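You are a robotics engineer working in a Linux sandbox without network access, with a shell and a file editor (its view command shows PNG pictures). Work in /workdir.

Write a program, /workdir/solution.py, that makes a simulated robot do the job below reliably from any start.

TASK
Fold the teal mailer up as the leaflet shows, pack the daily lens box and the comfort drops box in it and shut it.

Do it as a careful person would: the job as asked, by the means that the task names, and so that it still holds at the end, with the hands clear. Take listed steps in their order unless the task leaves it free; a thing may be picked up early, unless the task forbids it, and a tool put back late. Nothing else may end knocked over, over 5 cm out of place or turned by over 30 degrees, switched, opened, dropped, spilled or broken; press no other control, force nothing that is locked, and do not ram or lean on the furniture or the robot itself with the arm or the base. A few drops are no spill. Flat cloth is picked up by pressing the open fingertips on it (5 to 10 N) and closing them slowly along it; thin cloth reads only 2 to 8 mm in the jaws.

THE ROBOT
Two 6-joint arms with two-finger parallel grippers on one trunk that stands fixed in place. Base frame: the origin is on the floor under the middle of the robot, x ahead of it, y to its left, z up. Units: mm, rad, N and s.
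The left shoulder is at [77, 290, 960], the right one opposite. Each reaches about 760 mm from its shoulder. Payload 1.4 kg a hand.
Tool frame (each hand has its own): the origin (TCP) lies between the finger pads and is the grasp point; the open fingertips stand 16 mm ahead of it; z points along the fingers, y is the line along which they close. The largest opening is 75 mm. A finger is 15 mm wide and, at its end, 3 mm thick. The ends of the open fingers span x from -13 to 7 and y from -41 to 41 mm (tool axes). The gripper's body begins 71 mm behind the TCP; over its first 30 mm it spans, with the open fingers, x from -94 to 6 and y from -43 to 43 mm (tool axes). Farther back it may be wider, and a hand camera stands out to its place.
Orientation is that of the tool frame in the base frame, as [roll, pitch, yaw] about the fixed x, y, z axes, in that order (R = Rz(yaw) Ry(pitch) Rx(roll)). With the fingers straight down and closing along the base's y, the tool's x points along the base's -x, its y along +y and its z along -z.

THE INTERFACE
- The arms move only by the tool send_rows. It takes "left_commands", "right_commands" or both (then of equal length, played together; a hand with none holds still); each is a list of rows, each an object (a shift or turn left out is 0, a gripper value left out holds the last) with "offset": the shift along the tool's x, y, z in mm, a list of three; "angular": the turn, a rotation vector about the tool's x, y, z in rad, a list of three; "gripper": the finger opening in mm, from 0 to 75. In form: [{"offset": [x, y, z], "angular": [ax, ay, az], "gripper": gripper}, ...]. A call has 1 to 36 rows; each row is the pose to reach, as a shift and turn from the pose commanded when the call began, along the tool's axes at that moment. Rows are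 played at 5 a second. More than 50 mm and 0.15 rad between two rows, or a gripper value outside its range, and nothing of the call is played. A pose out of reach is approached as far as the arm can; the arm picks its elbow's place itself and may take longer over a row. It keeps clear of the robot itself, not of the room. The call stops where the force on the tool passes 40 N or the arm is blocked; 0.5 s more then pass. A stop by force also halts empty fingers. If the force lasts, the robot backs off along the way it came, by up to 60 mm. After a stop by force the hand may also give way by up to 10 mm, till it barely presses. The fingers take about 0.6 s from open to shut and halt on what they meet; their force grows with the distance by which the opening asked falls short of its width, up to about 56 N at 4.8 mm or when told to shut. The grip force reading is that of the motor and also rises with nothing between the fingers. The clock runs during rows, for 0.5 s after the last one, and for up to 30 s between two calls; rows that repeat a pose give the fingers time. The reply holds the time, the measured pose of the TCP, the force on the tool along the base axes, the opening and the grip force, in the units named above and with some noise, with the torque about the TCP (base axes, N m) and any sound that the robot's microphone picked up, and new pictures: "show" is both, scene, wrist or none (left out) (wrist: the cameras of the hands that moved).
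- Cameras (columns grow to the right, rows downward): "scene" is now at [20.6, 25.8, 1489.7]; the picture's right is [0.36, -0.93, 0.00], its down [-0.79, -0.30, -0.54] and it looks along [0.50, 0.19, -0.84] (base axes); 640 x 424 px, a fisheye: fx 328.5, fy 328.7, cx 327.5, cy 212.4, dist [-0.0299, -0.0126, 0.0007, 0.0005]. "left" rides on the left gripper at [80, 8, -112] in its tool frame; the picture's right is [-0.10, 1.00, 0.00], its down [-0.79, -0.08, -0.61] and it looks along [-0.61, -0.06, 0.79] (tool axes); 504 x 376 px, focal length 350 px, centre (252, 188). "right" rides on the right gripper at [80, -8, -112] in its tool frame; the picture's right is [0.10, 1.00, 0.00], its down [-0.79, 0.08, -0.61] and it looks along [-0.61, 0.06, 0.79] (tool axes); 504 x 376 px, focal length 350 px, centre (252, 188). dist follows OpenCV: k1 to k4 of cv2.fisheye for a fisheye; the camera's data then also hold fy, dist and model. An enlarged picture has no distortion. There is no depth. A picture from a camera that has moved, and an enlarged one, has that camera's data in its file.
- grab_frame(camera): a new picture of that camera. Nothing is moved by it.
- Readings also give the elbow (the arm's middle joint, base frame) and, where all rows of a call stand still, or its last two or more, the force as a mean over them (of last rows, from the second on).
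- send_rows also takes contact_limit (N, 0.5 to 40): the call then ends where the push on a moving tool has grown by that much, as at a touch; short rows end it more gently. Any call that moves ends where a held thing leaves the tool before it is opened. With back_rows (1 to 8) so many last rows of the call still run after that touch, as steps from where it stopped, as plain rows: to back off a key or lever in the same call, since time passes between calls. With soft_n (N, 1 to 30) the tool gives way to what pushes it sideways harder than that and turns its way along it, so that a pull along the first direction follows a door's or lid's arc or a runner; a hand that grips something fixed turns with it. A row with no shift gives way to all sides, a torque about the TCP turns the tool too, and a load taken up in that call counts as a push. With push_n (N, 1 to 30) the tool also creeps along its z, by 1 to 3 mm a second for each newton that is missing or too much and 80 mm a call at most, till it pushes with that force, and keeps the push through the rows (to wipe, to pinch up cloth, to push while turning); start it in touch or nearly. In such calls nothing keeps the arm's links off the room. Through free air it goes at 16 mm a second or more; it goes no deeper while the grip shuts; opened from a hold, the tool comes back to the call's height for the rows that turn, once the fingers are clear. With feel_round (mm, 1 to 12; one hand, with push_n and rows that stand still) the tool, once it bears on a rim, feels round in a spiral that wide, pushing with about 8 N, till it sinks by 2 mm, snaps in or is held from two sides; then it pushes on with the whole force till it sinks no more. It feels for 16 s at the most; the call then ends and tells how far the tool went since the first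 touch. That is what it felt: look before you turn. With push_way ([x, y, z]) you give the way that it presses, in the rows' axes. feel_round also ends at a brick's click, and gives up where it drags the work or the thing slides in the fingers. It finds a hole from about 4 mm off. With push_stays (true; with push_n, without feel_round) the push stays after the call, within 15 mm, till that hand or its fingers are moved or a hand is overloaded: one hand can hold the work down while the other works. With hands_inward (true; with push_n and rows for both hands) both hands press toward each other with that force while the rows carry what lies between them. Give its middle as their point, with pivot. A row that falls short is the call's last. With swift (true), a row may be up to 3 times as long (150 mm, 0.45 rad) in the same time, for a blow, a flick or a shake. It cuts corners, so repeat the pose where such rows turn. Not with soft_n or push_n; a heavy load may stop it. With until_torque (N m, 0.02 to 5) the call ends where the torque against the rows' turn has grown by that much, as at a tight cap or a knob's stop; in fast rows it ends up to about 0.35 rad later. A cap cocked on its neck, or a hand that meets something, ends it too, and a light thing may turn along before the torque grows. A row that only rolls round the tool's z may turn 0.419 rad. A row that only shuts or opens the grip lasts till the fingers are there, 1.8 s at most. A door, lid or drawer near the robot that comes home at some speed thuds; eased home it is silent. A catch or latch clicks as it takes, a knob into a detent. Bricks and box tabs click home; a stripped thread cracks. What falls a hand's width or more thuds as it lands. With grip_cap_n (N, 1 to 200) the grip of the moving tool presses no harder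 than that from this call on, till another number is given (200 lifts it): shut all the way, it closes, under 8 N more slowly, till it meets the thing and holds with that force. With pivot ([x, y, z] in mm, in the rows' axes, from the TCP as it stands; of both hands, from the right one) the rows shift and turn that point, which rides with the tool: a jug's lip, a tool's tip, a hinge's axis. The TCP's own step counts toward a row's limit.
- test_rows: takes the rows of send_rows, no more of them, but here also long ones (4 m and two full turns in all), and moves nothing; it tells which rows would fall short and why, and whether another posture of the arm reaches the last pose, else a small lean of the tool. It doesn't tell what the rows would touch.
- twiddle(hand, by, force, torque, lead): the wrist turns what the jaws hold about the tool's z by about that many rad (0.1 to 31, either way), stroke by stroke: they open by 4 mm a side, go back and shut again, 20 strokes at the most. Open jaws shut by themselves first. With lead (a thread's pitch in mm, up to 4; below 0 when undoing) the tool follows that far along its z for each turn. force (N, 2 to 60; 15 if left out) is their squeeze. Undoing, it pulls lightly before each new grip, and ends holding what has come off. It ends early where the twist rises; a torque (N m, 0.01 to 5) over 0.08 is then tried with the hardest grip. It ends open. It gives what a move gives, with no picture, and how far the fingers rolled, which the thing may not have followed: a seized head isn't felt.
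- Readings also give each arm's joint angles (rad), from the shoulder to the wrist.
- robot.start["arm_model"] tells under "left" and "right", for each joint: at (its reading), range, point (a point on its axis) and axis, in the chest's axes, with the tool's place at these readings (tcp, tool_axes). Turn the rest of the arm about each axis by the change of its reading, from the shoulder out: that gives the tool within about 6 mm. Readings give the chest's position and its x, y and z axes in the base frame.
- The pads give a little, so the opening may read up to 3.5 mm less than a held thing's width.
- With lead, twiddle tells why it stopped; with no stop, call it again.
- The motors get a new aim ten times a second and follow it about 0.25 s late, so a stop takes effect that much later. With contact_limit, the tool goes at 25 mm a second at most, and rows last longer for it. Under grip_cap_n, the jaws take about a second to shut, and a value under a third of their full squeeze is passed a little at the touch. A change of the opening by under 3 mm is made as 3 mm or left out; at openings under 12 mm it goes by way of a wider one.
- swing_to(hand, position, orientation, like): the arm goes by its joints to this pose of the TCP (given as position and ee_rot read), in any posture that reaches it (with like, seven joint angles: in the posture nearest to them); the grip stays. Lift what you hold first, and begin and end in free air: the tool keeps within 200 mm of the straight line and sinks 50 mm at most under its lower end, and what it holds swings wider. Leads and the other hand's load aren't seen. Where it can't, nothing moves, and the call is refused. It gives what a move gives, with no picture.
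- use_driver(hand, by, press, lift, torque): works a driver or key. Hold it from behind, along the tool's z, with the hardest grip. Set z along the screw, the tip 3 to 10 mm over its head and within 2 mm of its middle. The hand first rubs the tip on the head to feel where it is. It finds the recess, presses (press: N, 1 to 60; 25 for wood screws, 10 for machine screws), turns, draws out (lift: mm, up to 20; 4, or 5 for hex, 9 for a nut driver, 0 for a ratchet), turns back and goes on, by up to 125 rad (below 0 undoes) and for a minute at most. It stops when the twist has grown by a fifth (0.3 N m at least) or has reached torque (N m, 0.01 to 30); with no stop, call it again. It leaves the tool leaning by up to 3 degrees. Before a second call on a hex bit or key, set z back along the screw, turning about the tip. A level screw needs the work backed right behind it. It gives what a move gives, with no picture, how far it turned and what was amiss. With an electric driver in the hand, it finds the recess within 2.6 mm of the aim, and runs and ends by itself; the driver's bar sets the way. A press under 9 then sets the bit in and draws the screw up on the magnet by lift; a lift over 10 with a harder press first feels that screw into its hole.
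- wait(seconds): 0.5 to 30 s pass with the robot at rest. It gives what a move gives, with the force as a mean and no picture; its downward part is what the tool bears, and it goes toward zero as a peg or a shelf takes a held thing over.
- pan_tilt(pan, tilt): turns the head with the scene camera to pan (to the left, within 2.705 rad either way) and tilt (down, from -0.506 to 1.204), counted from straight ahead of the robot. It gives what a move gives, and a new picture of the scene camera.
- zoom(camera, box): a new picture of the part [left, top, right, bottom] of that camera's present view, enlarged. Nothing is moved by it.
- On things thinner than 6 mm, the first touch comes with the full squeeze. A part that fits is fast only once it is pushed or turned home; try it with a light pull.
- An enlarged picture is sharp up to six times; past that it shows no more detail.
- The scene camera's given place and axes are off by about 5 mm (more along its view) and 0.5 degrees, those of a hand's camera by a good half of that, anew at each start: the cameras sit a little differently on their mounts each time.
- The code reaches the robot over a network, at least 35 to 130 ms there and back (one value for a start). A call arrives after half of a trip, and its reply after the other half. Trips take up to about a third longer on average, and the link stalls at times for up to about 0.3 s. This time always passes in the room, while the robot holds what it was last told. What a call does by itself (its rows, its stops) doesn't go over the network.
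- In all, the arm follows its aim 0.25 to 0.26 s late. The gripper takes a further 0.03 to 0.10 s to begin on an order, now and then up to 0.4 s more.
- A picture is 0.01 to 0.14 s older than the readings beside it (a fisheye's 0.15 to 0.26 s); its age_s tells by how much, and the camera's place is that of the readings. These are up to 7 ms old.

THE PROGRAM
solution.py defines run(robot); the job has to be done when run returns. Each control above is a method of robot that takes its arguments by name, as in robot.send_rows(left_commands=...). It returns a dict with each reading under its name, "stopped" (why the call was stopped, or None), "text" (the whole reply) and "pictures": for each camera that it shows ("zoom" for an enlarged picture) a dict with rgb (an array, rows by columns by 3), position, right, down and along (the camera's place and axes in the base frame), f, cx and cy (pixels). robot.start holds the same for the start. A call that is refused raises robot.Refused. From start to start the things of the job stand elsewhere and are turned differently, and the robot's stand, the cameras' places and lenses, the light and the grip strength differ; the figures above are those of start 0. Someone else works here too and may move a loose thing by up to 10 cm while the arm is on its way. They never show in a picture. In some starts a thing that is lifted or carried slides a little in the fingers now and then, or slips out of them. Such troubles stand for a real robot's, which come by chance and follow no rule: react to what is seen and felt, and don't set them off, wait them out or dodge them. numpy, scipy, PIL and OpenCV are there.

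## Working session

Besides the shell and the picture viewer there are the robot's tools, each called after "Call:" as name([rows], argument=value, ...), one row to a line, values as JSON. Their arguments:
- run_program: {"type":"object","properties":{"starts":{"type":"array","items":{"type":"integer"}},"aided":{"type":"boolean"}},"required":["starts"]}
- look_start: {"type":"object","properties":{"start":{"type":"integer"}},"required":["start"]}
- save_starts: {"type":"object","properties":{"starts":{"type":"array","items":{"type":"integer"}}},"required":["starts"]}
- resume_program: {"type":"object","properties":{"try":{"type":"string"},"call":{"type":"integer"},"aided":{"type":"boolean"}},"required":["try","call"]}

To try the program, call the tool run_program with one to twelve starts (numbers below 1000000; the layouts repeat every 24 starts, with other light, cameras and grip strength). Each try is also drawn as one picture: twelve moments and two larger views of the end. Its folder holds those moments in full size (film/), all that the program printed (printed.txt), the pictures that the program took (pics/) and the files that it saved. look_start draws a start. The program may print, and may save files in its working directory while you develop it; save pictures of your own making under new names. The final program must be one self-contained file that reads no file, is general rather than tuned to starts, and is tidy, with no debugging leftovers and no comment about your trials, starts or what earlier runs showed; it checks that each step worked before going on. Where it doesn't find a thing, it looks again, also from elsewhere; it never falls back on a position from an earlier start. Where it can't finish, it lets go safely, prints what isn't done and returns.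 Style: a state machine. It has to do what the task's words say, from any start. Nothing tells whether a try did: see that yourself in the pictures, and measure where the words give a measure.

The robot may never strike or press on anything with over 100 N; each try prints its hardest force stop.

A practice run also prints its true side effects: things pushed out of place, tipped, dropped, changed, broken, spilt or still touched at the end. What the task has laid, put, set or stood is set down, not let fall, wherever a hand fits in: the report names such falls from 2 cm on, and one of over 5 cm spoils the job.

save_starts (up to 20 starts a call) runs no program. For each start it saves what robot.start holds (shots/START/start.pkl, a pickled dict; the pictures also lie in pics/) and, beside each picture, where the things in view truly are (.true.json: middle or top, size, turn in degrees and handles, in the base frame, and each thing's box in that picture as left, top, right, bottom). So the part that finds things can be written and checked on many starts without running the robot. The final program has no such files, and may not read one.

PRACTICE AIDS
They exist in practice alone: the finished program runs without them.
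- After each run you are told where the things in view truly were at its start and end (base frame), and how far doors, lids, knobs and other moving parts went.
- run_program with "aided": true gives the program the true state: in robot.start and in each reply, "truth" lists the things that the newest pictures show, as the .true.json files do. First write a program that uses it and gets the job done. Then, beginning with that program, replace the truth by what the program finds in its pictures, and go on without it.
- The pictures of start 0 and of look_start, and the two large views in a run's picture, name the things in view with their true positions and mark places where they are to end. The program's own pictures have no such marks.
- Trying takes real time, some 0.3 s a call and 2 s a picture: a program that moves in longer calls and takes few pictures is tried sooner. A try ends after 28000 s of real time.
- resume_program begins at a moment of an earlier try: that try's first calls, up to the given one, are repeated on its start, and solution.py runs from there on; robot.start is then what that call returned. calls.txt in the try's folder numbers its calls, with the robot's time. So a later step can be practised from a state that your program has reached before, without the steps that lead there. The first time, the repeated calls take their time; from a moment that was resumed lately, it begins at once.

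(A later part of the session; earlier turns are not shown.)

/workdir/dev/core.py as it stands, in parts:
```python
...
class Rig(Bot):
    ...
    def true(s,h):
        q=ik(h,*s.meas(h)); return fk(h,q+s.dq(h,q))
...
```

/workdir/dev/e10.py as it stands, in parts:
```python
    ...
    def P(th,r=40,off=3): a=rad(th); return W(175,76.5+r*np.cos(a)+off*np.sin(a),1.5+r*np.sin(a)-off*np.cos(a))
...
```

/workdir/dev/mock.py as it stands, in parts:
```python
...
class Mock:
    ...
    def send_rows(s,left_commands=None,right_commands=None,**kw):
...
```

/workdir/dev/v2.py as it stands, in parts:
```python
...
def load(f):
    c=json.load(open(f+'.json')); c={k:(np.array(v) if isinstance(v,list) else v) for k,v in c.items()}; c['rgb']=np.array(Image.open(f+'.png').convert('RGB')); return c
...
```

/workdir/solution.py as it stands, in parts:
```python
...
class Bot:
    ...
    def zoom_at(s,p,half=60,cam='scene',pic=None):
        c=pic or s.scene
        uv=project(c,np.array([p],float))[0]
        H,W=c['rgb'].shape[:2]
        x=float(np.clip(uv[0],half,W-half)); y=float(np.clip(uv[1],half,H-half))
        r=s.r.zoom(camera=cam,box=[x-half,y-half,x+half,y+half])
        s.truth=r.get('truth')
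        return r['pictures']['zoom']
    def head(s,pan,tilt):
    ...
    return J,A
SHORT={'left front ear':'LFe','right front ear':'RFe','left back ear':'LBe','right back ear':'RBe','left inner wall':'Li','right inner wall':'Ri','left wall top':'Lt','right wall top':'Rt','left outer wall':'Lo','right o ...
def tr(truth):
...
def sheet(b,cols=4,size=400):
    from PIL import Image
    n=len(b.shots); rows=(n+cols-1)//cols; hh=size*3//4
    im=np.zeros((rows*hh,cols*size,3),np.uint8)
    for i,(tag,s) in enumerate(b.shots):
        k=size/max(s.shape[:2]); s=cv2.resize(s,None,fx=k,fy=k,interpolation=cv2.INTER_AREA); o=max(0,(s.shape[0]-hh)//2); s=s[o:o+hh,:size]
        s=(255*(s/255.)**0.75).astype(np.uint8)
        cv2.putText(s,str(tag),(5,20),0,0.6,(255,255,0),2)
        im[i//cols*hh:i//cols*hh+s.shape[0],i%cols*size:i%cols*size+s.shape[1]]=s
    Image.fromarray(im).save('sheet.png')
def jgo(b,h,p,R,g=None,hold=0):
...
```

View /workdir/start0/pics/000_scene.png

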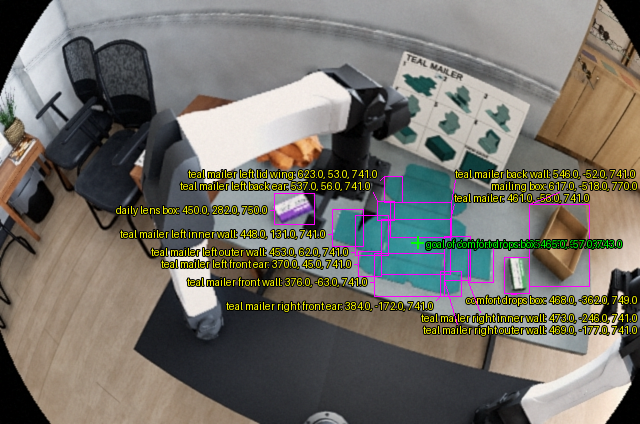

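```bash
mkdir -p /workdir/src; cd /workdir/src
cat > 00_head.py <<'EOF'
"""Folds the teal mailer, packs the lens box and the drops box in it and shuts it.

Units are mm, N and s; the angles of creases and of leaning tools are in degrees.
The mailer's own frame has its origin on the table under the middle of its base,
u toward the lid, v to the left and z up.
"""
from collections import namedtuple

import cv2
import numpy as np
from scipy.optimize import least_squares
from scipy.spatial.transform import Rotation

X, Y, Z = np.eye(3)
MIRROR = np.diag([1.0, -1.0, 1.0])
TABLE = 740.0


class Trouble(Exception):
    """A step could not be carried out as planned."""


# ---------------------------------------------------------------- geometry

def unit(v):
    return np.asarray(v, float) / np.linalg.norm(v)


def cross(a, b):
    return np.array([a[1] * b[2] - a[2] * b[1], a[2] * b[0] - a[0] * b[2], a[0] * b[1] - a[1] * b[0]])


def sind(degrees):
    return np.sin(np.radians(degrees))


def cosd(degrees):
    return np.cos(np.radians(degrees))


def rotation(vector):
    return cv2.Rodrigues(np.asarray(vector, float))[0]


def rotation_vector(matrix):
    return Rotation.from_matrix(matrix).as_rotvec()


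def turn(axis, degrees):
    return rotation(np.asarray(axis, float) * np.radians(degrees))


def pointing(fingers, closing):
    """Tool axes with the fingers along one direction, closing as nearly as can be along another."""
    z = unit(fingers)
    y = unit(closing - z * (z @ closing))
    return np.column_stack([cross(y, z), y, z])


def leaning(toward, tilt, camera):
    """Tool axes for fingers that point down, tilted toward one bearing, with the camera at another."""
    return turn([sind(toward), -cosd(toward), 0], tilt) @ turn(Z, camera) @ np.diag([1.0, -1.0, -1.0])


class Pose(namedtuple('Pose', 'p R')):
    """A place and its axes."""

    def at(self, *point):
        return self.p + self.R @ np.ravel(point)

    def map(self, points):
        return self.p + points @ self.R.T

    def local(self, points):
        return (points - self.p) @ self.R

    def then(self, other):
        return Pose(self.at(other.p), self.R @ other.R)

    def shifted(self, by):
        return Pose(self.p + by, self.R)

    def toward(self, other, share):
        swing = rotation_vector(self.R.T @ other.R)
        return Pose(self.p + share * (other.p - self.p), self.R @ rotation(share * swing))

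    def gap(self, other):
        """Distance in mm and angle in rad to another pose."""
        return np.linalg.norm(other.p - self.p), np.linalg.norm(rotation_vector(self.R.T @ other.R))

    def mirrored(self, side):
        return self if side > 0 else Pose(MIRROR @ self.p, MIRROR @ self.R @ MIRROR)


EOF
cat > 10_arm.py <<'EOF'
# ---------------------------------------------------------------- arms

JOINT_LOW = np.array([-2.583, -1.535, 0.3, -1.535, 0.035, -2.059])
JOINT_HIGH = np.array([3.019, 2.059, 3.054, 1.535, 3.106, 2.059])
ARM_BASE = np.array([60.0, -300.0, 960.0])
UPPER_ARM, FOREARM, FOREARM_BEND, WRIST_LINK = 264.0, 252.24, 0.2402, 74.0
WRIST_IN_TOOL = np.array([-44.0, 0.0, -166.3])
STIFFNESS = np.array([300.0, 300.0, 300.0, 14.0, 10.0, 10.0])       # N m per rad
FRICTION_LAG = np.array([1.0, 4.5, 2.5, 10.0, 11.0, 10.0]) / 1000   # rad
GEAR_SAG = np.array([0.0, -0.6, -2.0, -8.0, -5.0, 0.0]) / 1000      # rad per N m of weight borne
LINK_WEIGHTS = np.array([6.9, 11.8, 9.5, 3.9, 5.9])
TIP = np.array([1.5, 0.0, 16.0])

# Capsules round the hand (link 0), wrist (1) and forearm (2): link, two ends, radius.
CAPSULES = np.array([
    (0, -5, 0, 5, -70, 0, -58, 8), (0, -5, 28, -85, -80, 28, -85, 17), (0, -5, -28, -85, -80, -28, -85, 17),
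    (0, -44, 0, -100, -44, 0, -160, 34), (0, -20, -4, -122, 85, -8, -120, 8), (0, 86, -8, -120, 88, -8, -120, 17),
    (1, 0, 0, 0, -55, 0, 0, 41), (1, -30, 0, -20, 0, 0, -74, 39), (1, 0, -15, -74, 0, 15, -74, 41),
    (2, 0, 0, 0, 0, 0, -200, 43)], float)
FINGER_BALLS = np.array([(1.5, 1, 13, 5), (-2, 2, 2, 8), (-5, 3, -12, 11), (-3, 5, -30, 11), (-24, 5, -30, 12),
                         (-3, 8, -52, 12), (-28, 8, -52, 13), (-55, 8, -52, 13)], float)


def right_arm(q):
    """Shoulder, elbow, both wrist joints, tool pose and the joints' axes of the right arm."""
    out = np.array([np.cos(q[0]), np.sin(q[0]), 0.0])
    across = cross(Z, out)
    upper, fore, link = (out * np.sin(a) + Z * np.cos(a) for a in (q[1], q[1] + q[2] - FOREARM_BEND, q[1:4].sum()))
    points = ARM_BASE + np.cumsum([20 * out, UPPER_ARM * upper, FOREARM * fore, WRIST_LINK * link], axis=0)
    normal = cross(across, link)
    z = np.cos(q[4]) * across + np.sin(q[4]) * link
    x = np.cos(q[5]) * normal + np.sin(q[5]) * cross(z, normal)
    axes = np.column_stack([x, cross(z, x), z])
    return points, Pose(points[3] - axes @ WRIST_IN_TOOL, axes), np.array([Z, across, across, across, normal, z])


def forward(side, q):
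    return right_arm(q)[1].mirrored(-side)


def inverse(side, pose):
    """Joint angles for a tool pose, or None where it is out of reach."""
    pose = pose.mirrored(-side)
    wrist = pose.at(WRIST_IN_TOOL) - ARM_BASE
    bearing = np.arctan2(wrist[1], wrist[0])
    out = np.array([np.cos(bearing), np.sin(bearing), 0.0])
    across, z = cross(Z, out), pose.R[:, 2]
    link = unit(z - (z @ across) * across)
    normal = cross(across, link)
    joint = wrist - WRIST_LINK * link - 20 * out
    fold = (joint @ joint - UPPER_ARM ** 2 - FOREARM ** 2) / (2 * UPPER_ARM * FOREARM)
    if abs(fold) > 1:
        return None
    shoulder = np.arctan2(joint @ out, joint[2]) - np.arctan2(FOREARM * np.sqrt(1 - fold ** 2), UPPER_ARM + FOREARM * fold)
    elbow = np.arccos(fold) + FOREARM_BEND
    pitch = (np.arctan2(link @ out, link[2]) - shoulder - elbow + np.pi) % (2 * np.pi) - np.pi
    q = np.array([bearing, shoulder, elbow, pitch, np.arccos(np.clip(z @ across, -1, 1)),
                  np.arctan2(-pose.R[:, 1] @ normal, pose.R[:, 0] @ normal)])
    return q if (q > JOINT_LOW).all() and (q < JOINT_HIGH).all() else None


def joint_torques(q, forces):
    """Torques in N m that right-arm forces [(last joint, point, force), ...] put on the joints."""
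    points, _, axes = right_arm(q)
    origins = np.array([ARM_BASE, *points, points[3]])
    torques = np.zeros(6)
    for last, point, force in forces:
        torques[:last] += (np.cross(point - origins, force) * axes).sum(1)[:last] / 1000
    return torques


def sag(q):
    """How far the links hang beyond what the motors read."""
    points, tool, _ = right_arm(q)
    places = [*points, tool.at(-40, 0, -90)]
    return -GEAR_SAG * joint_torques(q, [(min(i + 1, 5), p, -Z * w) for i, (p, w) in enumerate(zip(places, LINK_WEIGHTS))])


def arm_balls(side, q, grip):
    """Centres and radii of balls that cover fingers, hand, wrist and forearm."""
    points, tool, axes = right_arm(q)
    links = [tool]
    for a, b in ((points[2], points[3]), (points[1], points[2])):
        links.append(Pose(b, pointing(b - a, axes[1])))
    share = np.linspace(0, 1, 6)[:, None]
    centres = [links[int(c[0])].map(c[1:4] * (1 - share) + c[4:7] * share) for c in CAPSULES]
    for finger in (1, -1):
        centres.append(tool.map((FINGER_BALLS[:, :3] + Y * grip / 2) * [1, finger, 1]))
    radii = np.concatenate([np.repeat(CAPSULES[:, 7], 6), FINGER_BALLS[:, 3], FINGER_BALLS[:, 3]])
    return np.vstack(centres) * [1, -side, 1], radii


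def tip_corner(axes, way, grip=0.0):
    """The corner of the fingertips that lies farthest along a direction, in tool axes."""
    corners = np.array([(x, y * (grip / 2 + 2.5), 16.0) for x in (-4, 7) for y in (1, -1)])
    return corners[np.argmax(corners @ axes.T @ way)]


def placing(point, axes, tool_point=TIP):
    """The tool pose with these axes that has one of its points at the given place."""
    return Pose(point - axes @ np.asarray(tool_point, float), axes)


def touching(point, axes, way, grip=0.0):
    """The tool pose whose foremost fingertip corner along a direction is at the given place."""
    return placing(point, axes, tip_corner(axes, way, grip))


EOF
cat > 20_blank.py <<'EOF'
# ---------------------------------------------------------------- the mailer

CARD = 3.0
Panel = namedtuple('Panel', 'parent pivot axis outline')


def arc(u, v, radius, start, end):
    return [(u + radius * cosd(a), v + radius * sind(a)) for a in np.linspace(start, end, 6)]


def oblong(u0, u1, v0, v1):
    return [(u0, v0), (u1, v0), (u1, v1), (u0, v1)]


def die_cut():
    """The panels of the flat blank, parents first. A crease's angle grows as its panel folds up."""
    tuck = [(219.5, -72), *arc(255.5, -52, 20, -90, 0), *arc(255.5, 52, 20, 0, 90), (219.5, 72)]
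    front = [(-54, -85), (-54, 85), (-116, 85), *arc(-116, 0, 11, 90, -90), (-116, -85)]
    ear = np.array([(56.5, 85), (114.5, 85), (113, 110), (98, 134), (60, 134), (56.5, 130)])
    inner = [(-51, 158.4), (51, 158.4), (47.5, 217.5), (38, 217.5), (37, 220.5), (18, 220.5), (17, 217.5),
             (-17, 217.5), (-18, 220.5), (-37, 220.5), (-38, 217.5), (-47.5, 217.5)]
    wing = [(118, 76.5), (212, 76.5), (194, 130), (161, 130), (140, 116), (129, 106), (123, 97), (120, 88)]
    panels = {'base': (None, (0, 0), Z, oblong(-54, 54, -88, 88)),
              'front': ('base', (-54, 0), Y, front),
              'back': ('base', (54, 0), -Y, oblong(54, 117.5, -85, 85)),
              'lid': ('back', (117.5, 0), -Y, oblong(117.5, 219.5, -76.5, 76.5)),
              'tuck': ('lid', (219.5, 0), -Y, tuck)}
    for side in (1, -1):
        for name, parent, v, outline in (('front ear', 'front', 85, ear * [-1, 1]), ('back ear', 'back', 85, ear),
                                         ('outer', 'base', 88, oblong(-54.5, 54.5, 88, 151.4)),
                                         ('top', ('outer', side), 151.4, oblong(-51, 51, 151.4, 158.4)),
                                         ('inner', ('top', side), 158.4, inner), ('wing', 'lid', 76.5, wing)):
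            panels[name, side] = (parent, (0, side * v), side * X, np.array(outline) * [1, side])
    return {name: Panel(parent, np.array([*pivot, CARD / 2]), axis, np.array(outline, float))
            for name, (parent, pivot, axis, outline) in panels.items()}


PANELS = die_cut()


class Mailer:
    """Where the mailer is and how far each crease is folded."""

    def __init__(self, pose, angles=None):
        self.pose = pose
        self.angles = {name: 0.0 for name in PANELS if name != 'base'}
        self.angles.update(angles or {})

    def folded(self, angles):
        return Mailer(self.pose, {**self.angles, **angles})

    def frames(self):
        """For each panel, the pose that takes places on the flat blank to where they are now."""
        frames = {'base': self.pose}
        for name, angle in self.angles.items():
            panel = PANELS[name]
            axes = turn(panel.axis, angle)
            frames[name] = frames[panel.parent].then(Pose(panel.pivot - axes @ panel.pivot, axes))
        return frames

    def blocks(self):
        """The panels as blocks: the pose of the middle and the half sizes."""
        blocks = []
        for name, frame in self.frames().items():
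            low, high = PANELS[name].outline.min(0), PANELS[name].outline.max(0)
            blocks.append((Pose(frame.at(*(low + high) / 2, CARD / 2), frame.R), [*(high - low) / 2, CARD / 2]))
        return blocks


EOF
cat > 30_rig.py <<'EOF'
# ---------------------------------------------------------------- moving the hands

ROW_SHIFT, ROW_TURN, ROWS_A_CALL = 45.0, 0.14, 36
PARKED = placing(np.array([300.0, 400.0, 930.0]), leaning(0, 0, 200))
MOUNTING_PLATE = (Pose(np.array([40.0, 0.0, 880.0]), np.eye(3)), [112.0, 405.0, 13.0])

# A place on a hand's way: the tool's true pose, the opening, and the force that the fingertips are to exert there.
Way = namedtuple('Way', 'pose grip push', defaults=(None, None))


class Hand:
    """One arm: what it reads, what it was told, and how far both are from where it truly is."""

    def __init__(self, name, side):
        self.name, self.side = name, side
        self.offsets = np.zeros(6)      # true joint angles less the readings, without the sag
        self.mount = np.zeros(6)        # shift and turn of the hand's camera from its given place
        self.trim = np.zeros(6)         # what has to be added to the joints' aims where the hand is now
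        self.slack = np.zeros(6)        # the way, -1 to 1, in which each joint's friction was last taken up
        self.reading = self.command = self.aim = self.grip = self.width = self.force = None

    def read(self, reply):
        self.reading = Pose(np.array(reply[self.name + '_position'], float),
                            Rotation.from_euler('xyz', reply[self.name + '_ee_rot']).as_matrix())
        self.width = reply[self.name + '_width']
        self.force = np.array(reply[self.name + '_contact_force'], float)

    def joints(self, pose):
        q = inverse(self.side, pose)
        if q is None:
            raise Trouble(f'a pose is out of the {self.name} arm\'s reach')
        return q

    def pose(self):
        """Where the tool truly is."""
        q = self.joints(self.reading)
        return forward(self.side, q + self.offsets + sag(q))

    def order(self, way):
        """The pose to command so that the tool truly comes to this place on its way."""
        q = self.joints(way.pose)
        self.slack = np.clip(self.slack + (q - self.joints(self.aim.pose)) / FRICTION_LAG, -1, 1)
        self.aim = way
        aim = q - self.offsets - sag(q) + self.trim + self.slack * FRICTION_LAG
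        if way.push is not None:
            flip = np.array([1, -self.side, 1])
            aim += joint_torques(q, [(6, way.pose.at(TIP) * flip, way.push * flip)]) / STIFFNESS
        return forward(self.side, aim)

    def forget(self):
        """Take the hand's aim to be where it is, as after a stop."""
        self.command, self.aim, self.trim, self.slack = self.reading, Way(self.pose()), np.zeros(6), np.zeros(6)


def rows_between(a, b, pace):
    distance, angle = a.gap(b)
    return max(1, int(np.ceil(max(distance / pace, angle / ROW_TURN))))


class Rig:
    """Moves the hands in true coordinates."""

    def __init__(self, robot):
        self.robot = robot
        self.left, self.right = Hand('left', 1), Hand('right', -1)
        self.hands = {1: self.left, -1: self.right}
        self.sounds = ''
        self.take(robot.start)
        for hand in self.hands.values():
            hand.forget()
            hand.grip = hand.width

    def take(self, reply):
        self.reply = reply
        for hand in self.hands.values():
            hand.read(reply)
        return reply

    def play(self, rows, **options):
        """Sends rows {hand: [(commanded pose, opening), ...]}. Returns False if they were stopped."""
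        for first in range(0, len(next(iter(rows.values()))), ROWS_A_CALL):
            call = {}
            for hand, poses in rows.items():
                call[hand.name + '_commands'] = [
                    {'offset': hand.command.local(pose.p).tolist(), 'gripper': float(grip),
                     'angular': rotation_vector(hand.command.R.T @ pose.R).tolist()}
                    for pose, grip in poses[first:first + ROWS_A_CALL]]
            verdict = self.robot.test_rows(**call)['text']
            if 'fall short' in verdict:
                for hand in rows:
                    hand.aim = Way(hand.pose())
                raise Trouble('a move would fall short: ' + verdict[:300])
            reply = self.take(self.robot.send_rows(**call, **options))
            for hand, poses in rows.items():
                hand.command, hand.grip = poses[first:first + ROWS_A_CALL][-1]
                if reply['stopped']:
                    hand.forget()
            if reply['stopped']:
                return False
        return True

    def follow(self, paths, pace=ROW_SHIFT, hold=0, **options):
        """Takes hands along {hand: [Way, ...]} in step, at most pace mm a row, then holds for some rows."""
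        for hand, path in paths.items():
            for way in path:
                hand.joints(way.pose)
        rows = {hand: [(hand.command, hand.grip)] for hand in paths}
        for i in range(max(map(len, paths.values()))):
            ways = {hand: path[min(i, len(path) - 1)] for hand, path in paths.items()}
            starts = {hand: hand.aim for hand in paths}
            count = max(rows_between(starts[hand].pose, way.pose, pace) for hand, way in ways.items())
            for share in np.arange(1, count + 1) / count:
                orders = {hand: hand.order(blend(starts[hand], way, share)) for hand, way in ways.items()}
                parts = max(rows_between(rows[hand][-1][0], order, ROW_SHIFT + 4) for hand, order in orders.items())
                for hand, order in orders.items():
                    last, grip = rows[hand][-1]
                    grip = grip if ways[hand].grip is None else ways[hand].grip
                    rows[hand] += [(last.toward(order, (k + 1) / parts), grip) for k in range(parts)]
        return self.play({hand: poses[1:] + poses[-1:] * hold for hand, poses in rows.items()}, **options)

    def go(self, paths, **options):
        """As follow, for moves that must not be stopped."""
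        if not self.follow(paths, **options):
            raise Trouble('a move was stopped: ' + self.reply['stopped'])

    def move(self, hand, pose, grip=None, push=None, **options):
        self.go({hand: [Way(pose, grip, push)]}, **options)

    def set_grip(self, hand, grip, **options):
        self.go({hand: [hand.aim._replace(grip=grip)]}, hold=2, **options)

    def settle(self, *hands, tolerance=0.8):
        """Takes out what the soft joints leave between the aim of free hands and their readings."""
        for _ in range(3):
            off = [hand for hand in hands if np.linalg.norm(hand.pose().at(TIP) - hand.aim.pose.at(TIP)) > tolerance]
            if not off:
                return
            for hand in off:
                error = hand.joints(hand.aim.pose) - hand.joints(hand.pose())
                slack = np.clip(hand.slack + 2 * error / FRICTION_LAG * (error * hand.slack < 0), -1, 1)
                hand.trim, hand.slack = np.clip(hand.trim + 0.8 * error, -0.03, 0.03), slack
            self.go({hand: [hand.aim] for hand in off}, hold=1)

    def anchor(self, hand):
        """Commands the present aim of a free hand outright, so that the rows that follow start from a known pose."""
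        hand.trim = np.zeros(6)
        order = hand.order(hand.aim)
        self.take(self.robot.swing_to(
            hand=hand.name, position=order.p.tolist(), orientation=Rotation.from_matrix(order.R).as_euler('xyz').tolist(),
            like=np.insert(hand.joints(order), 2, 0.0).tolist()))
        hand.command = order

    def wait(self, seconds):
        self.take(self.robot.wait(seconds=seconds))

    def clearance(self, hand, blocks):
        """A function that gives the room round the arm at given joint angles."""
        other = self.hands[-hand.side]
        other_centres, other_radii = arm_balls(other.side, other.joints(other.aim.pose), other.grip)
        blocks = [*blocks, MOUNTING_PLATE]
        middles, axes = np.array([b[0].p for b in blocks]), np.array([b[0].R for b in blocks])
        halves = np.array([b[1] for b in blocks])

        def room(q, grip):
            centres, radii = arm_balls(hand.side, q, grip)
            beyond = np.maximum(np.abs((centres - middles[:, None]) @ axes) - halves[:, None], 0)
            apart = np.linalg.norm(centres[:, None] - other_centres, axis=2) - other_radii
            return (np.minimum.reduce([np.linalg.norm(beyond, axis=2).min(0), apart.min(1), centres[:, 2] - TABLE]) - radii).min()
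        return room

    def travel(self, hand, pose, blocks, grip=None):
        """Takes a hand to a pose by its joints, on a way that keeps clear of the blocks and the other arm."""
        grip = hand.grip if grip is None else grip
        route = plan_route(hand.side, hand.joints(hand.aim.pose), hand.joints(pose),
                           lambda q, room=self.clearance(hand, blocks): room(q, grip))
        if abs(grip - hand.grip) > 1 and grip < hand.grip:
            self.set_grip(hand, grip)
        hand.trim = np.zeros(6)
        self.go({hand: [Way(forward(hand.side, q), grip) for q in route]})


def blend(a, b, share):
    pushes = [np.zeros(3) if way.push is None else way.push for way in (a, b)]
    return Way(a.pose.toward(b.pose, share), b.grip, pushes[0] + share * (pushes[1] - pushes[0]))


def joint_steps(side, a, b, shift, angle):
    """Joint angles from a (left out) to b, so close that the tool moves by no more than shift and angle between them."""
    poses = [forward(side, a + (b - a) * share) for share in np.linspace(0, 1, 5)]
    steps = np.max([p.gap(q) for p, q in zip(poses, poses[1:])], axis=0) / [shift, angle]
    count = max(1, int(np.ceil(4 * steps.max())))
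    return [a + (b - a) * (k + 1) / count for k in range(count)]


def plan_route(side, start, goal, room, margin=22.0):
    """Joint angles from start to goal, straight or by way of one or two postures, that leave room round the arm."""
    ends = [(forward(side, q), min(room(q), margin) - 2) for q in (start, goal)]

    def free(a, b):
        steps = joint_steps(side, a, b, 12, 0.07)
        for q in steps[len(steps) // 2::-4] + steps[::-1]:
            pose = forward(side, q)
            needed = min(near + 0.15 * np.dot(pose.gap(end), [1, 100]) for end, near in ends)
            if room(q) < min(margin, needed):
                return False
        return True

    def vias():
        yield []
        random = np.random.default_rng(0)
        for spread in np.repeat(np.linspace(0.3, 1.6, 14), 30):
            posts = []
            for share in ([random.uniform(0.1, 0.9)] if random.random() < 0.5 else [0.1, 0.9]):
                pose = forward(side, start + share * (goal - start))
                shift = (random.normal(size=3) * 60 + [0, 40 * side, 70]) * spread
                posts.append(inverse(side, Pose(pose.p + shift, rotation(random.normal(size=3) * 0.2 * spread) @ pose.R)))
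            if all(q is not None and (q > JOINT_LOW + 0.08).all() and (q < JOINT_HIGH - 0.08).all() and room(q) > margin
                   for q in posts):
                yield posts

    for posts in vias():
        legs = list(zip([start, *posts], [*posts, goal]))
        if all(free(a, b) for a, b in legs):
            return [q for a, b in legs for q in joint_steps(side, a, b, ROW_SHIFT - 6, ROW_TURN - 0.025)]
    raise Trouble('no free way for the arm')


EOF
cd /workdir; cat > /tmp/t.py <<'EOF'
exec(open('/workdir/dev/geo.py').read())
old_fk,old_ik=fk,ik; exec(open('/workdir/dev/core.py').read()); og=gravt; oj=jac; OS=SAG
ns={}
exec(''.join(open(f'/workdir/src/{f}.py').read() for f in ('00_head','10_arm','20_blank','30_rig')),ns)
g=np.random.default_rng(0)
for h,s in (('left',1),('right',-1)):
    q=np.array([0.5,0.6,1.4,0.9,1.3,0.4])+g.normal(size=6)*0.2
    p,R=old_fk(h,q); P=ns['forward'](s,q); print(abs(P.p-p).max(),abs(P.R-R).max(),abs(ns['inverse'](s,P)-q).max())
    print(OS*og(h,q)*1000,ns['sag'](q)*1000)
    F=np.array([3,4,-5.]); fl=np.array([1,-s,1]); print(oj(h,q,TIP)[0].T@F/100, 10*ns['joint_torques'](q,[(6,P.at(TIP)*fl,F*fl)]))
    t=time.time(); [ns['arm_balls'](s,q,30) for i in range(100)]; print((time.time()-t)*10,'ms')
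print(ns['inverse'](1,ns['PARKED']))
EOF
python3 /tmp/t.py; python3 -c "
import json,glob
t=json.load(open(glob.glob('/workdir/shots/0/pics/*scene*.true.json')[0]))['things']
for x in t[:4]+[x for x in t if 'mailer' not in x['name']]: print(x)"; cat runs/020_start0/calls.txt | head -5; ls runs/020_start0 runs/020_start0/pics | head -20
```

```text
2.842170943040401e-14 0.0 7.771561172376096e-16
[0.  5.5 9.6 0.9 0.9 0. ] [-0.   5.5  9.6  0.9  0.9 -0. ]
[-20.   18.1   9.6  -2.   12.4  -2.6] [-20.   18.1   9.6  -2.   12.4  -2.6]
0.18243789672851562 ms
2.2737367544323206e-13 0.0 6.661338147750939e-16
[ 0.   6.6 10.4  3.8  0.8  0. ] [-0.   6.6 10.4  3.8  0.8 -0. ]
[-0.  19.7  1.2 -8.2  4.4 -0.3] [-0.  19.7  1.2 -8.2  4.4 -0.3]
0.1812887191772461 ms
[-0.4  0.1  1.8  1.2  1.6 -0. ]
{'name': 'teal mailer', 'centre': [461.0, -58.0, 741.0], 'size': [176.0, 108.0, 3.0], 'yaw': -86.0, 'tilt': 0, 'foot_top_z': [740.0, 743.0], 'box': [381, 219, 450, 274]}
{'name': 'daily lens box', 'centre': [450.0, 282.0, 750.0], 'size': [108.0, 52.0, 20.0], 'yaw': 140.0, 'tilt': 0, 'foot_top_z': [740.0, 760.0], 'box': [274, 193, 314, 224]}
{'name': 'teal mailer inside', 'top': [465.0, -57.0, 743.0], 'size': [132.0, 81.0], 'yaw': -86.0}
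{'name': 'comfort drops box', 'centre': [468.0, -362.0, 749.0], 'size': [90.0, 45.0, 19.0], 'yaw': -164.0, 'tilt': 0, 'foot_top_z': [740.0, 759.0], 'box': [504, 257, 529, 293]}
{'name': 'daily lens box', 'centre': [450.0, 282.0, 750.0], 'size': [108.0, 52.0, 20.0], 'yaw': 140.0, 'tilt': 0, 'foot_top_z': [740.0, 760.0], 'box': [274, 193, 314, 224]}
{'name': 'comfort drops box', 'centre': [468.0, -362.0, 749.0], 'size': [90.0, 45.0, 19.0], 'yaw': -164.0, 'tilt': 0, 'foot_top_z': [740.0, 759.0], 'box': [504, 257, 529, 293]}
{'name': 'mailing box', 'centre': [617.0, -518.0, 770.0], 'size': [200.0, 140.0, 60.0], 'yaw': 155.0, 'tilt': 0, 'foot_top_z': [740.0, 800.0], 'box': [529, 204, 589, 286]}
1 1.4 s pan_tilt
2 1.5 s test_rows
3 3.7 s send_rows
4 3.8 s test_rows
5 7.8 s send_rows
runs/020_start0:
calls.txt
film
film.png
log.pkl
pics
printed.txt
solution.py

runs/020_start0/pics:
072_zoom.json
072_zoom.png
091_left.json
091_left.png
094_left.json
094_left.png
098_left.json
098_left.png
101_left.json
101_left.png
```

```bash
cd /workdir/src
cat > 60_job.py <<'EOF'
# ---------------------------------------------------------------- the job

OVERHANG = 28.0     # how far the flat front wall is to stand out over the table's edge
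DRAG_GAIN = 1.12    # dragged card lags behind the fingertips


def back_way(angle):
    """Along the back wall from its crease, and square to its inner face, in the mailer's frame."""
    return X * cosd(angle) + Z * sind(angle), Z * cosd(angle) - X * sind(angle)


def front_way(angle):
    """Along the front wall from its crease, and square to its inner face, in the mailer's frame."""
    return Z * sind(angle) - X * cosd(angle), Z * cosd(angle) + X * sind(angle)


def steps(start, end, step):
    return np.linspace(start, end, int(np.ceil(abs(end - start) / step)) + 1)


class Job:
    def __init__(self, robot):
        self.rig = Rig(robot)
        self.left, self.right = self.rig.left, self.rig.right
        self.mailer = self.edge = None
        self.around = []

    # ------------------------------------------------------------ moves that many steps share

    def placed(self, pose, side=1):
        """A pose given in the mailer's frame for its left half, taken to that side in the room."""
        return self.mailer.pose.then(pose.mirrored(side))

    def way(self, *direction):
        return self.mailer.pose.R @ np.ravel(direction)

    def travel(self, hand, pose, grip=None):
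        self.rig.travel(hand, pose, self.mailer.blocks() + self.around, grip)

    def park(self, *hands):
        for hand in hands or (self.left, self.right):
            self.travel(hand, PARKED.mirrored(hand.side))
            self.rig.anchor(hand)

    def hover(self, hand, pose, grip, height=22):
        """Brings a hand straight over a pose."""
        self.travel(hand, pose.shifted(Z * height), grip)

    def press(self, poses, newtons):
        """Sets hovering hands {hand: pose} down and presses."""
        self.rig.go({hand: [Way(pose.shifted(Z * 5))] for hand, pose in poses.items()}, pace=12)
        self.rig.settle(*poses, tolerance=1.5)
        self.rig.go({hand: [Way(pose), Way(pose, push=-Z * newtons / 2), Way(pose, push=-Z * newtons)]
                     for hand, pose in poses.items()}, pace=4, hold=1)

    def lift(self, *hands, by=Z * 22):
        self.rig.go({hand: [Way(hand.aim.pose), Way(hand.aim.pose.shifted(by))] for hand in hands}, pace=15)

    def hold_down(self, hand, pose, grip, newtons):
        self.hover(hand, pose, grip)
        self.press({hand: pose}, newtons)

    # ------------------------------------------------------------ placing the blank

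    def drag(self, goal):
        """Slides the blank toward a pose with a fingertip on each side wall."""
        spots = {hand: placing(np.array([0, 120, CARD]), leaning(0, 0, 180)) for hand in (self.left, self.right)}
        poses = {hand: self.placed(spot, hand.side) for hand, spot in spots.items()}
        for hand, pose in poses.items():
            self.hover(hand, pose, 0)
        self.press(poses, 8)
        stages = [self.mailer.pose.toward(goal, share) for share in np.linspace(0, DRAG_GAIN, 5)[1:]]
        pull = 3 * unit(goal.p - self.mailer.pose.p) - Z * 8
        self.rig.go({hand: [Way(stage.then(spot.mirrored(hand.side)), push=pull) for stage in stages]
                     for hand, spot in spots.items()}, pace=8, hold=1)
        self.lift(*spots)
        self.mailer = Mailer(goal, self.mailer.angles)

    def bring_to_edge(self):
        goal = self.edge.shifted(self.edge.R[:, 0] * (116 - OVERHANG))
        for _ in range(5):
            self.look()
            off, skew = goal.local(self.mailer.pose.p), goal.gap(self.mailer.pose)[1]
            if abs(off[0]) < 2.5 and abs(off[1]) < 10 and skew < 0.03:
                return
            self.drag(goal)
        raise Trouble('the blank would not come to the table\'s edge')

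    # ------------------------------------------------------------ back wall

    def under_lid(self, angle, grip):
        """The left hand with its lower finger under the lid, which lies in line with the back wall."""
        along, inward = back_way(angle)
        axes = pointing([0.18, -1, -0.36], -inward)
        return self.placed(placing([54, 54, CARD / 2] + 120 * along - inward * CARD / 2, axes, (7, grip / 2, 16)))

    def raise_back_wall(self):
        """Tips the blank over the table's edge to get a finger under the lid, then swings lid and back wall up."""
        rig, left, right = self.rig, self.left, self.right
        tipper = self.placed(touching(np.array([-109, 25, CARD]), leaning(-90, 11, 90), -Z), -1)
        under = self.under_lid(6, 75)
        outside = under.shifted(self.way(-18, 100, 6))
        self.hover(left, outside, 75, 30)
        self.hover(right, tipper, 0)
        rig.move(right, tipper.shifted(Z * 4), pace=10)
        rig.settle(right)
        rig.move(right, tipper.shifted(-Z * 6), push=-Z * 3, pace=2, hold=1)
        self.note('tipped')
        rig.go({left: [Way(outside), Way(under)]}, pace=20)
        self.note('under')
        self.lift(right, by=Z * 28)
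        rig.move(left, self.under_lid(12, 20), 20, pace=8)
        self.look()
        self.hold_down(right, self.placed(touching(np.array([-12, 8, CARD]), leaning(-25, 36, 72), -Z), -1), 0, 15)
        self.note('pressed')
        rig.go({left: [Way(self.under_lid(angle, 20)) for angle in steps(12, 105, 5)]}, hold=3)
        self.note('rolled')
        rig.go({left: [Way(self.under_lid(angle, 20)) for angle in steps(105, 58, 5)]})
        rig.move(left, self.under_lid(40, 75), 75, pace=15)
        self.note('back')
        rig.move(left, left.aim.pose.shifted(self.way(-18, 110, 25)))
        self.lift(right, by=self.way(-15, 0, 20))
        self.mailer = self.mailer.folded({'back': 55})
        self.park()

    def behind_lid(self, angle):
        along, inward = back_way(angle)
        return self.placed(touching([54, 54, CARD / 2] + 115 * along - inward * CARD / 2, leaning(-88, 62, -178), inward))

    def crease_back_wall(self):
        """Folds the back wall far over, so that it springs back to about upright."""
        rig, left, right = self.rig, self.left, self.right
        self.hold_down(right, self.placed(placing(np.array([0, 180, CARD]), leaning(0, 8, 180)), -1), 75, 18)
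        start = self.mailer.angles['back'] - 14
        self.travel(left, self.behind_lid(start).shifted(self.way(0, 100, 30)), 0)
        rig.move(left, self.behind_lid(start), pace=25)
        self.note('behind')
        rig.go({left: [Way(self.behind_lid(angle)) for angle in steps(start, 152, 5)]})
        self.note('over')
        rig.wait(8)
        rig.go({left: [Way(self.behind_lid(angle)) for angle in steps(152, 68, 5)]})
        self.note('sprung')
        rig.move(left, left.aim.pose.shifted(self.way(10, 100, 30)))
        self.lift(right)
        self.mailer = self.mailer.folded({'back': 88})
        self.park()


EOF
cat > ../dev/aid.py <<'EOF'
# ======== dev harness
import pickle, traceback, json
np.set_printoptions(precision=1, suppress=True, linewidth=200)
CAL0={-1:([-8.1,-13.0,6.0,-23.8,-14.4,30.2],[-3.5,2.2,2.3,-6.9,-3.1,0.4]),1:([14.7,-6.8,2.9,-30.1,40.4,42.7],[0.7,0.1,-0.7,-3.7,-3.6,-1.8])}
def tname(n):
    n=n[12:]
    for w,s in (('left ',1),('right ',-1)):
        if n.startswith(w): return ({'outer wall':'outer','inner wall':'inner','wall top':'top','lid wing':'wing'}.get(n[len(w):],n[len(w):]),s)
    return {'front wall':'front','back wall':'back','tuck flap':'tuck'}.get(n,n)
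def short(k): return k if isinstance(k,str) else 'LR'[k[1]<0]+''.join(w[0] for w in k[0].split())
def things(t): return (t.get('things',[]) if isinstance(t,dict) else t) or []
def pix(c,P):
    d=np.asarray(P,float)-c['position']; x,y,z=d@c['right'],d@c['down'],d@c['along']
    if c.get('model')=='fisheye':
        r=np.hypot(x,y)+1e-9; t=np.arctan2(r,z); k=c['dist']; td=t*(1+k[0]*t**2+k[1]*t**4+k[2]*t**6+k[3]*t**8)
        return np.array([c['cx']+c['f']*td*x/r,c['cy']+c['fy']*td*y/r])
    return np.array([c['cx']+c['f']*x/z,c['cy']+c['f']*y/z])
def tpose(truth):
    t=[t for t in truth if t['name']=='teal mailer']
    if not t: return None,None
    t=t[0]; return Pose(np.array([*t['centre'][:2],740.]),turn(Z,(t['yaw']+180)%180-90)),t
def tline(truth):
    p,t=tpose(truth); s='' if t is None else 'M(%d,%d,%d) y%d t%d '%(*t['centre'],(t['yaw']+180)%180-90,t['tilt'])
    return s+' '.join('%s=%.0f'%(short(tname(t['name'])),t['now']) for t in truth if 'now' in t and abs(t['now'])>1.5)
class Dev(Job):
    def __init__(s,robot):
        Job.__init__(s,robot); s.shots=[]; s.robot=robot; s.scene=None; s.log=[]
    def setup(s,anchor=True):
        for side,(q,m) in CAL0.items():
            h=s.rig.hands[side]; h.offsets=np.array(q)/1000; h.mount=np.array(m); h.forget()
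            if anchor: s.rig.anchor(h)
        s.edge=Pose(np.array([290.,0,740]),np.eye(3))
        s.scene=s.rig.take(s.robot.pan_tilt(pan=-0.1,tilt=1.15))['pictures']['scene']
    def zoom(s,half=None):
        half=half or getattr(s,'half',95)
        c=np.array([420,0,790.]) if s.mailer is None else s.mailer.pose.at(20,0,50); x,y=pix(s.scene,c)
        r=s.robot.zoom(camera='scene',box=[x-half*4/3,y-half,x+half*4/3,y+half]); return r['pictures']['zoom'],things(r.get('truth'))
    def keep(s,tag,pic,truth):
        s.shots.append((tag,pic['rgb'])); s.log.append(dict(tag=tag,pic=pic,truth=truth,hands={k:(h.pose(),h.width) for k,h in s.rig.hands.items()}))
    def note(s,tag,cam=None):
        if cam is None: pic,t=s.zoom()
        else: r=s.robot.grab_frame(camera=cam); pic,t=r['pictures'][cam],things(r.get('truth'))
        s.keep(tag,pic,t); out=[]
        for h in (s.left,s.right):
            if np.linalg.norm(h.aim.pose.p-PARKED.mirrored(h.side).p)>5: out.append('%s e%s F%s w%.0f'%(h.name[0],np.round(h.pose().at(TIP)-h.aim.pose.at(TIP)).astype(int),np.round(h.force).astype(int),h.width))
        print(tag+':',tline(t),'|',' '.join(out)); return t
    def update(s,t):
        p,m=tpose(t)
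        if s.mailer is None: s.mailer=Mailer(p)
        s.mailer=Mailer(p or s.mailer.pose,{**s.mailer.angles,**{tname(x['name']):x['now'] for x in t if 'now' in x and x['name'].startswith('teal')}})
    def look(s):
        t=s.note('look'); s.update(t)
        if tpose(t)[0] is None: s.update(s.note('look','left'))
    def sheet(s,cols=4,w=400):
        from PIL import Image
        sh=[x for x in s.shots if x[0]!='look' or x is s.shots[-1]][-16:]; hh=w*3//4; im=np.zeros((-(-len(sh)//cols)*hh,cols*w,3),np.uint8)
        for i,(tag,x) in enumerate(sh):
            x=(255*(cv2.resize(x,(w,hh),interpolation=cv2.INTER_AREA)/255.)**0.75).astype(np.uint8); cv2.putText(x,tag,(5,20),0,0.6,(255,255,0),2)
            im[i//cols*hh:i//cols*hh+hh,i%cols*w:i%cols*w+w]=x
        Image.fromarray(im).save('sheet.png')
def run(robot):
    d=Dev(robot)
    try: work(d)
    except Exception as e:
        print('ERR',[(f.name,f.lineno) for f in traceback.extract_tb(e.__traceback__)][1:],repr(e)[:500])
        if getattr(robot,'mock',0): raise
        d.note('err')
    finally:
        if d.shots: d.sheet(); pickle.dump([dict(x,hands={k:(tuple(v[0]),v[1]) for k,v in x['hands'].items()}) for x in d.log],open('log.pkl','wb'))
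EOF
cat > ../dev/mock.py <<'EOF'
# dry run: kinematic robot; truth echoes the program's own belief (or dev.MOCK state)
import sys,pickle,numpy as np,copy,os,io,contextlib,time,json,glob
os.chdir('/tmp'); ns={}; exec(open('/workdir/solution.py').read(),ns)
from scipy.spatial.transform import Rotation as Rot
Pose=ns['Pose']
class Mock:
    Refused=RuntimeError; mock=1
    def __init__(s,n):
        s.start=pickle.load(open(f'/workdir/shots/{n}/start.pkl','rb')); s.st=copy.deepcopy(s.start); s.n=0; s.t=0
        s.st['pictures']['zoom']=s.st['pictures']['left']; s.st['text']=''; s.trace=[]
    def rep(s): s.n+=1; s.st['clock']=round(s.t,1); return dict(s.st)
    def put(s,h,P): s.st[h+'_position']=list(P.p); s.st[h+'_ee_rot']=list(Rot.from_matrix(P.R).as_euler('xyz'))
    def send_rows(s,left_commands=None,right_commands=None,**kw):
        for h,rows in (('left',left_commands),('right',right_commands)):
            if not rows: continue
            assert len(rows)<=36; P=Q=Pose(np.array(s.st[h+'_position']),Rot.from_euler('xyz',s.st[h+'_ee_rot']).as_matrix())
            for r in rows:
                N=Pose(P.at(r['offset']),P.R@ns['rotation'](r['angular'])); d,a=Q.gap(N); assert d<=50 and a<=0.15,(d,a); Q=N
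                assert 0<=r['gripper']<=75; s.st[h+'_width']=r['gripper']
            s.put(h,Q)
        s.t+=0.5+0.2*len(left_commands or right_commands); return s.rep()
    def swing_to(s,hand,position,orientation,like=None): s.st[hand+'_position']=position; s.st[hand+'_ee_rot']=orientation; return s.rep()
    def __getattr__(s,k): return lambda **kw: s.rep()
m=Mock(0); D=ns['Dev']
def look(s):
    if s.mailer is None:
        o,y,a=ns.get('MOCK',((461,-58),4,{})); s.mailer=ns['Mailer'](Pose(np.array([*o,740.]),ns['turn'](ns['Z'],y)),a)
        for h in s.rig.hands.values():
            if a: m.put(h.name,h.order(ns['Way'](ns['PARKED'].mirrored(h.side)))); s.rig.take(m.rep()); h.forget()
D.look=look; D.update=lambda s,t:None
t=time.time()
with contextlib.redirect_stdout(io.StringIO()): ns['run'](m)
print('mock ok',m.n,'calls',round(m.t),'s; cpu',round(time.time()-t,1))
EOF
cat > ../dev/mk.sh <<'EOF'
#!/bin/bash
# usage: mk.sh  (work() on stdin)
cd /workdir; cat > dev/work.py; cat src/[0-8]*.py dev/aid.py dev/work.py > solution.py; python3 -m py_compile solution.py
python3 dev/mock.py 2>&1 | tail -${1:-7}
EOF
cd /workdir; dev/mk.sh <<'EOF'
def work(d):
    d.setup(); d.look(); d.park(); d.bring_to_edge(); d.park(); d.look(); d.raise_back_wall(); d.look(); d.crease_back_wall(); d.look()
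EOF
```

```text
mock ok 120 calls 96 s; cpu 1.1
```

Call:
run_program(starts=[0], aided=true)

```text
start 0: the program crashed; ended at 77 s after 92 calls; force stops 0; side effects: order mailer is still touched; order mailer lid is still touched; order mailer left dust is still touched; picture: runs/021_start0/film.png
truly, at the start (base frame, mm): teal mailer middle [461.0, -58.0, 741.0], turned -86.0 degrees; daily lens box middle [450.0, 282.0, 750.0], turned 140.0 degrees; teal mailer inside top [465.0, -57.0, 743.0], turned -86.0 degrees; comfort drops box middle [468.0, -362.0, 749.0], turned -164.0 degrees; teal mailer left front ear middle [370.0, 45.0, 741.0], turned to -0.0 degrees (shut 90.0, open 0.0); teal mailer left inner wall middle [448.0, 131.0, 741.0], turned to 0.0 degrees (shut 90.0, open 0.0); teal mailer left wall top middle [450.0, 97.0, 741.0], turned to 0.0 degrees (shut 90.0, open 0.0); teal mailer left outer wall middle [453.0, 62.0, 741.0], turned to -0.0 degrees (shut 90.0, open 0.0); teal mailer front wall middle [376.0, -63.0, 741.0], turned to 0.0 degrees (shut 90.0, open 0.0); teal mailer left back ear middle [537.0, 56.0, 741.0], turned to 0.0 degrees (shut 90.0, open 0.0); mailing box middle [617.0, -518.0, 770.0], turned 155.0 degrees; teal mailer back wall middle [546.0, -52.0, 741.0], turned to -0.0 degrees (shut 90.0, open 0.0); teal mailer right front ear middle [384.0, -172.0, 741.0], turned to -0.0 degrees (shut 90.0, open 0.0); teal mailer left lid wing middle [623.0, 53.0, 741.0], turned to 0.0 degrees (shut 90.0, open 0.0); teal mailer right inner wall middle [473.0, -246.0, 741.0], turned to 0.0 degrees (shut 90.0, open 0.0); teal mailer right outer wall middle [469.0, -177.0, 741.0], turned to -0.0 degrees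 (shut 90.0, open 0.0)
truly, at the end (base frame, mm): teal mailer middle [375.0, 4.0, 742.0], turned -87.0 degrees; daily lens box middle [450.0, 282.0, 750.0], turned 140.0 degrees; teal mailer inside top [379.0, 4.0, 744.0], turned -87.0 degrees; teal mailer left lid wing middle [504.0, 110.0, 825.0], turned to 21.9 degrees (shut 90.0, open 0.0); teal mailer front wall middle [290.0, -1.0, 742.0], turned to 1.1 degrees (shut 90.0, open 0.0); teal mailer lid middle [516.0, 12.0, 819.0], turned to 6.8 degrees (shut 90.0, open 0.0); teal mailer tuck flap middle [572.0, 15.0, 875.0], turned to -0.1 degrees (shut 90.0, open 0.0); teal mailer back wall middle [454.0, 8.0, 763.0], turned to 37.3 degrees (shut 90.0, open 0.0); teal mailer left back ear middle [446.0, 117.0, 762.0], turned to 0.0 degrees (shut 90.0, open 0.0); teal mailer right outer wall middle [382.0, -116.0, 743.0], turned to 0.6 degrees (shut 90.0, open 0.0); teal mailer right front ear middle [297.0, -110.0, 742.0], turned to 1.3 degrees (shut 90.0, open 0.0); teal mailer left outer wall middle [368.0, 124.0, 742.0], turned to 0.2 degrees (shut 90.0, open 0.0); teal mailer left front ear middle [285.0, 108.0, 742.0], turned to 0.0 degrees (shut 90.0, open 0.0); teal mailer right back ear middle [459.0, -100.0, 762.0], turned to 1.2 degrees (shut 90.0, open 0.0); teal mailer right wall top middle [384.0, -151.0, 743.0], turned to 1.0 degrees (shut 90.0, open 0.0); teal mailer left wall top middle [366.0, 158.0, 743.0], turned to 0.1 degrees (shut 90.0, open 0.0)
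truly, parts that move: teal mailer left front ear turns from 90 (shut) to 0 (open) degrees: -0 at the start, -0 to -0 on the way, 0 at the end; teal mailer left inner wall turns from 90 (shut) to 0 (open) degrees: 0 at the start, 0 to 0 on the way, -0 at the end; teal mailer left wall top turns from 90 (shut) to 0 (open) degrees: 0 at the start, 0 to 0.1 on the way, 0.1 at the end; teal mailer left outer wall turns from 90 (shut) to 0 (open) degrees: -0 at the start, -0.3 to 0.6 on the way, 0.2 at the end; teal mailer front wall turns from 90 (shut) to 0 (open) degrees: 0 at the start, -4.7 to 6.8 on the way, 1.1 at the end; teal mailer left back ear turns from 90 (shut) to 0 (open) degrees: 0 at the start, 0 to 0 on the way, 0 at the end; teal mailer back wall turns from 90 (shut) to 0 (open) degrees: -0 at the start, -1.4 to 37.6 on the way, 37.3 at the end; teal mailer right front ear turns from 90 (shut) to 0 (open) degrees: -0 at the start, -0 to 11.8 on the way, 1.3 at the end
look: M(461,-58,741) y4 t0  | l e[0 0 0] F[ 0  0 -1] w75 r e[0 0 0] F[-1  0  0] w75
look: M(461,-58,741) y4 t0  | 
look: M(382,-4,742) y1 t0  | l e[-2  1 -2] F[ 1  0 -2] w0 r e[ 1 -3 -1] F[ 0  0 -3] w0
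look: M(380,-2,742) y1 t0  | l e[0 2 1] F[ 1 -1 -2] w0 r e[ 1 -1  1] F[ 1  0 -2] w0
look: M(380,-2,742) y1 t0  | 
tipped: M(373,-2,773) y1 t20 front=-3 | l e[-1  3 -1] F[0 0 2] w75 r e[ 0  1 -2] F[-1 -2  4] w0
under: M(374,-5,771) y0 t18 front=-5 | l e[-1 -1  0] F[-6  1  2] w75 r e[ 0  0 -2] F[-2 -2  4] w0
look: M(371,0,771) y3 t14 Lw=16 lid=4 Rfe=8 Ro=9 Rt=3 | l e[2 1 0] F[-4 -1  3] w34 r e[-1 -1  0] F[ 1  2 -2] w0
pressed: M(378,2,745) y2 t3 Lw=42 lid=-7 front=3 back=17 | l e[ 2  3 -9] F[-2  0  0] w34 r e[ 2 -1 -1] F[-1 -1 21] w0
ERR [('work', 717), ('raise_back_wall', 614), ('go', 395)] Trouble('a move was stopped: stopped in row 7 (left hand): the held thing left the tool; the commanded pose is now the measured one')
Traceback (most recent call last):
  File "solution.py", line 709, in run
    try: work(d)
         ~~~~^^^
  File "solution.py", line 717, in work
    d.setup(); d.look(); d.park(); d.bring_to_edge(); d.park(); d.look(); d.raise_back_wall(); d.look(); d.crease_back_wall(); d.look()
                                                                          ~~~~~~~~~~~~~~~~~^^
  File "solution.py", line 614, in raise_back_wall
    rig.go({left: [Way(self.under_lid(angle, 20)) for angle in steps(12, 105, 5)]}, hold=3)
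    ~~~~~~^^^^^^^^^^^^^^^^^^^^^^^^^^^^^^^^^^^^^^^^^^^^^^^^^^^^^^^^^^^^^^^^^^^^^^^^^^^^^^^^^
  File "solution.py", line 395, in go
    raise Trouble('a move was stopped: ' + self.reply['stopped'])
<run_path>.Trouble: a move was stopped: stopped in row 7 (left hand): the held thing left the tool; the commanded pose is now the measured one
```

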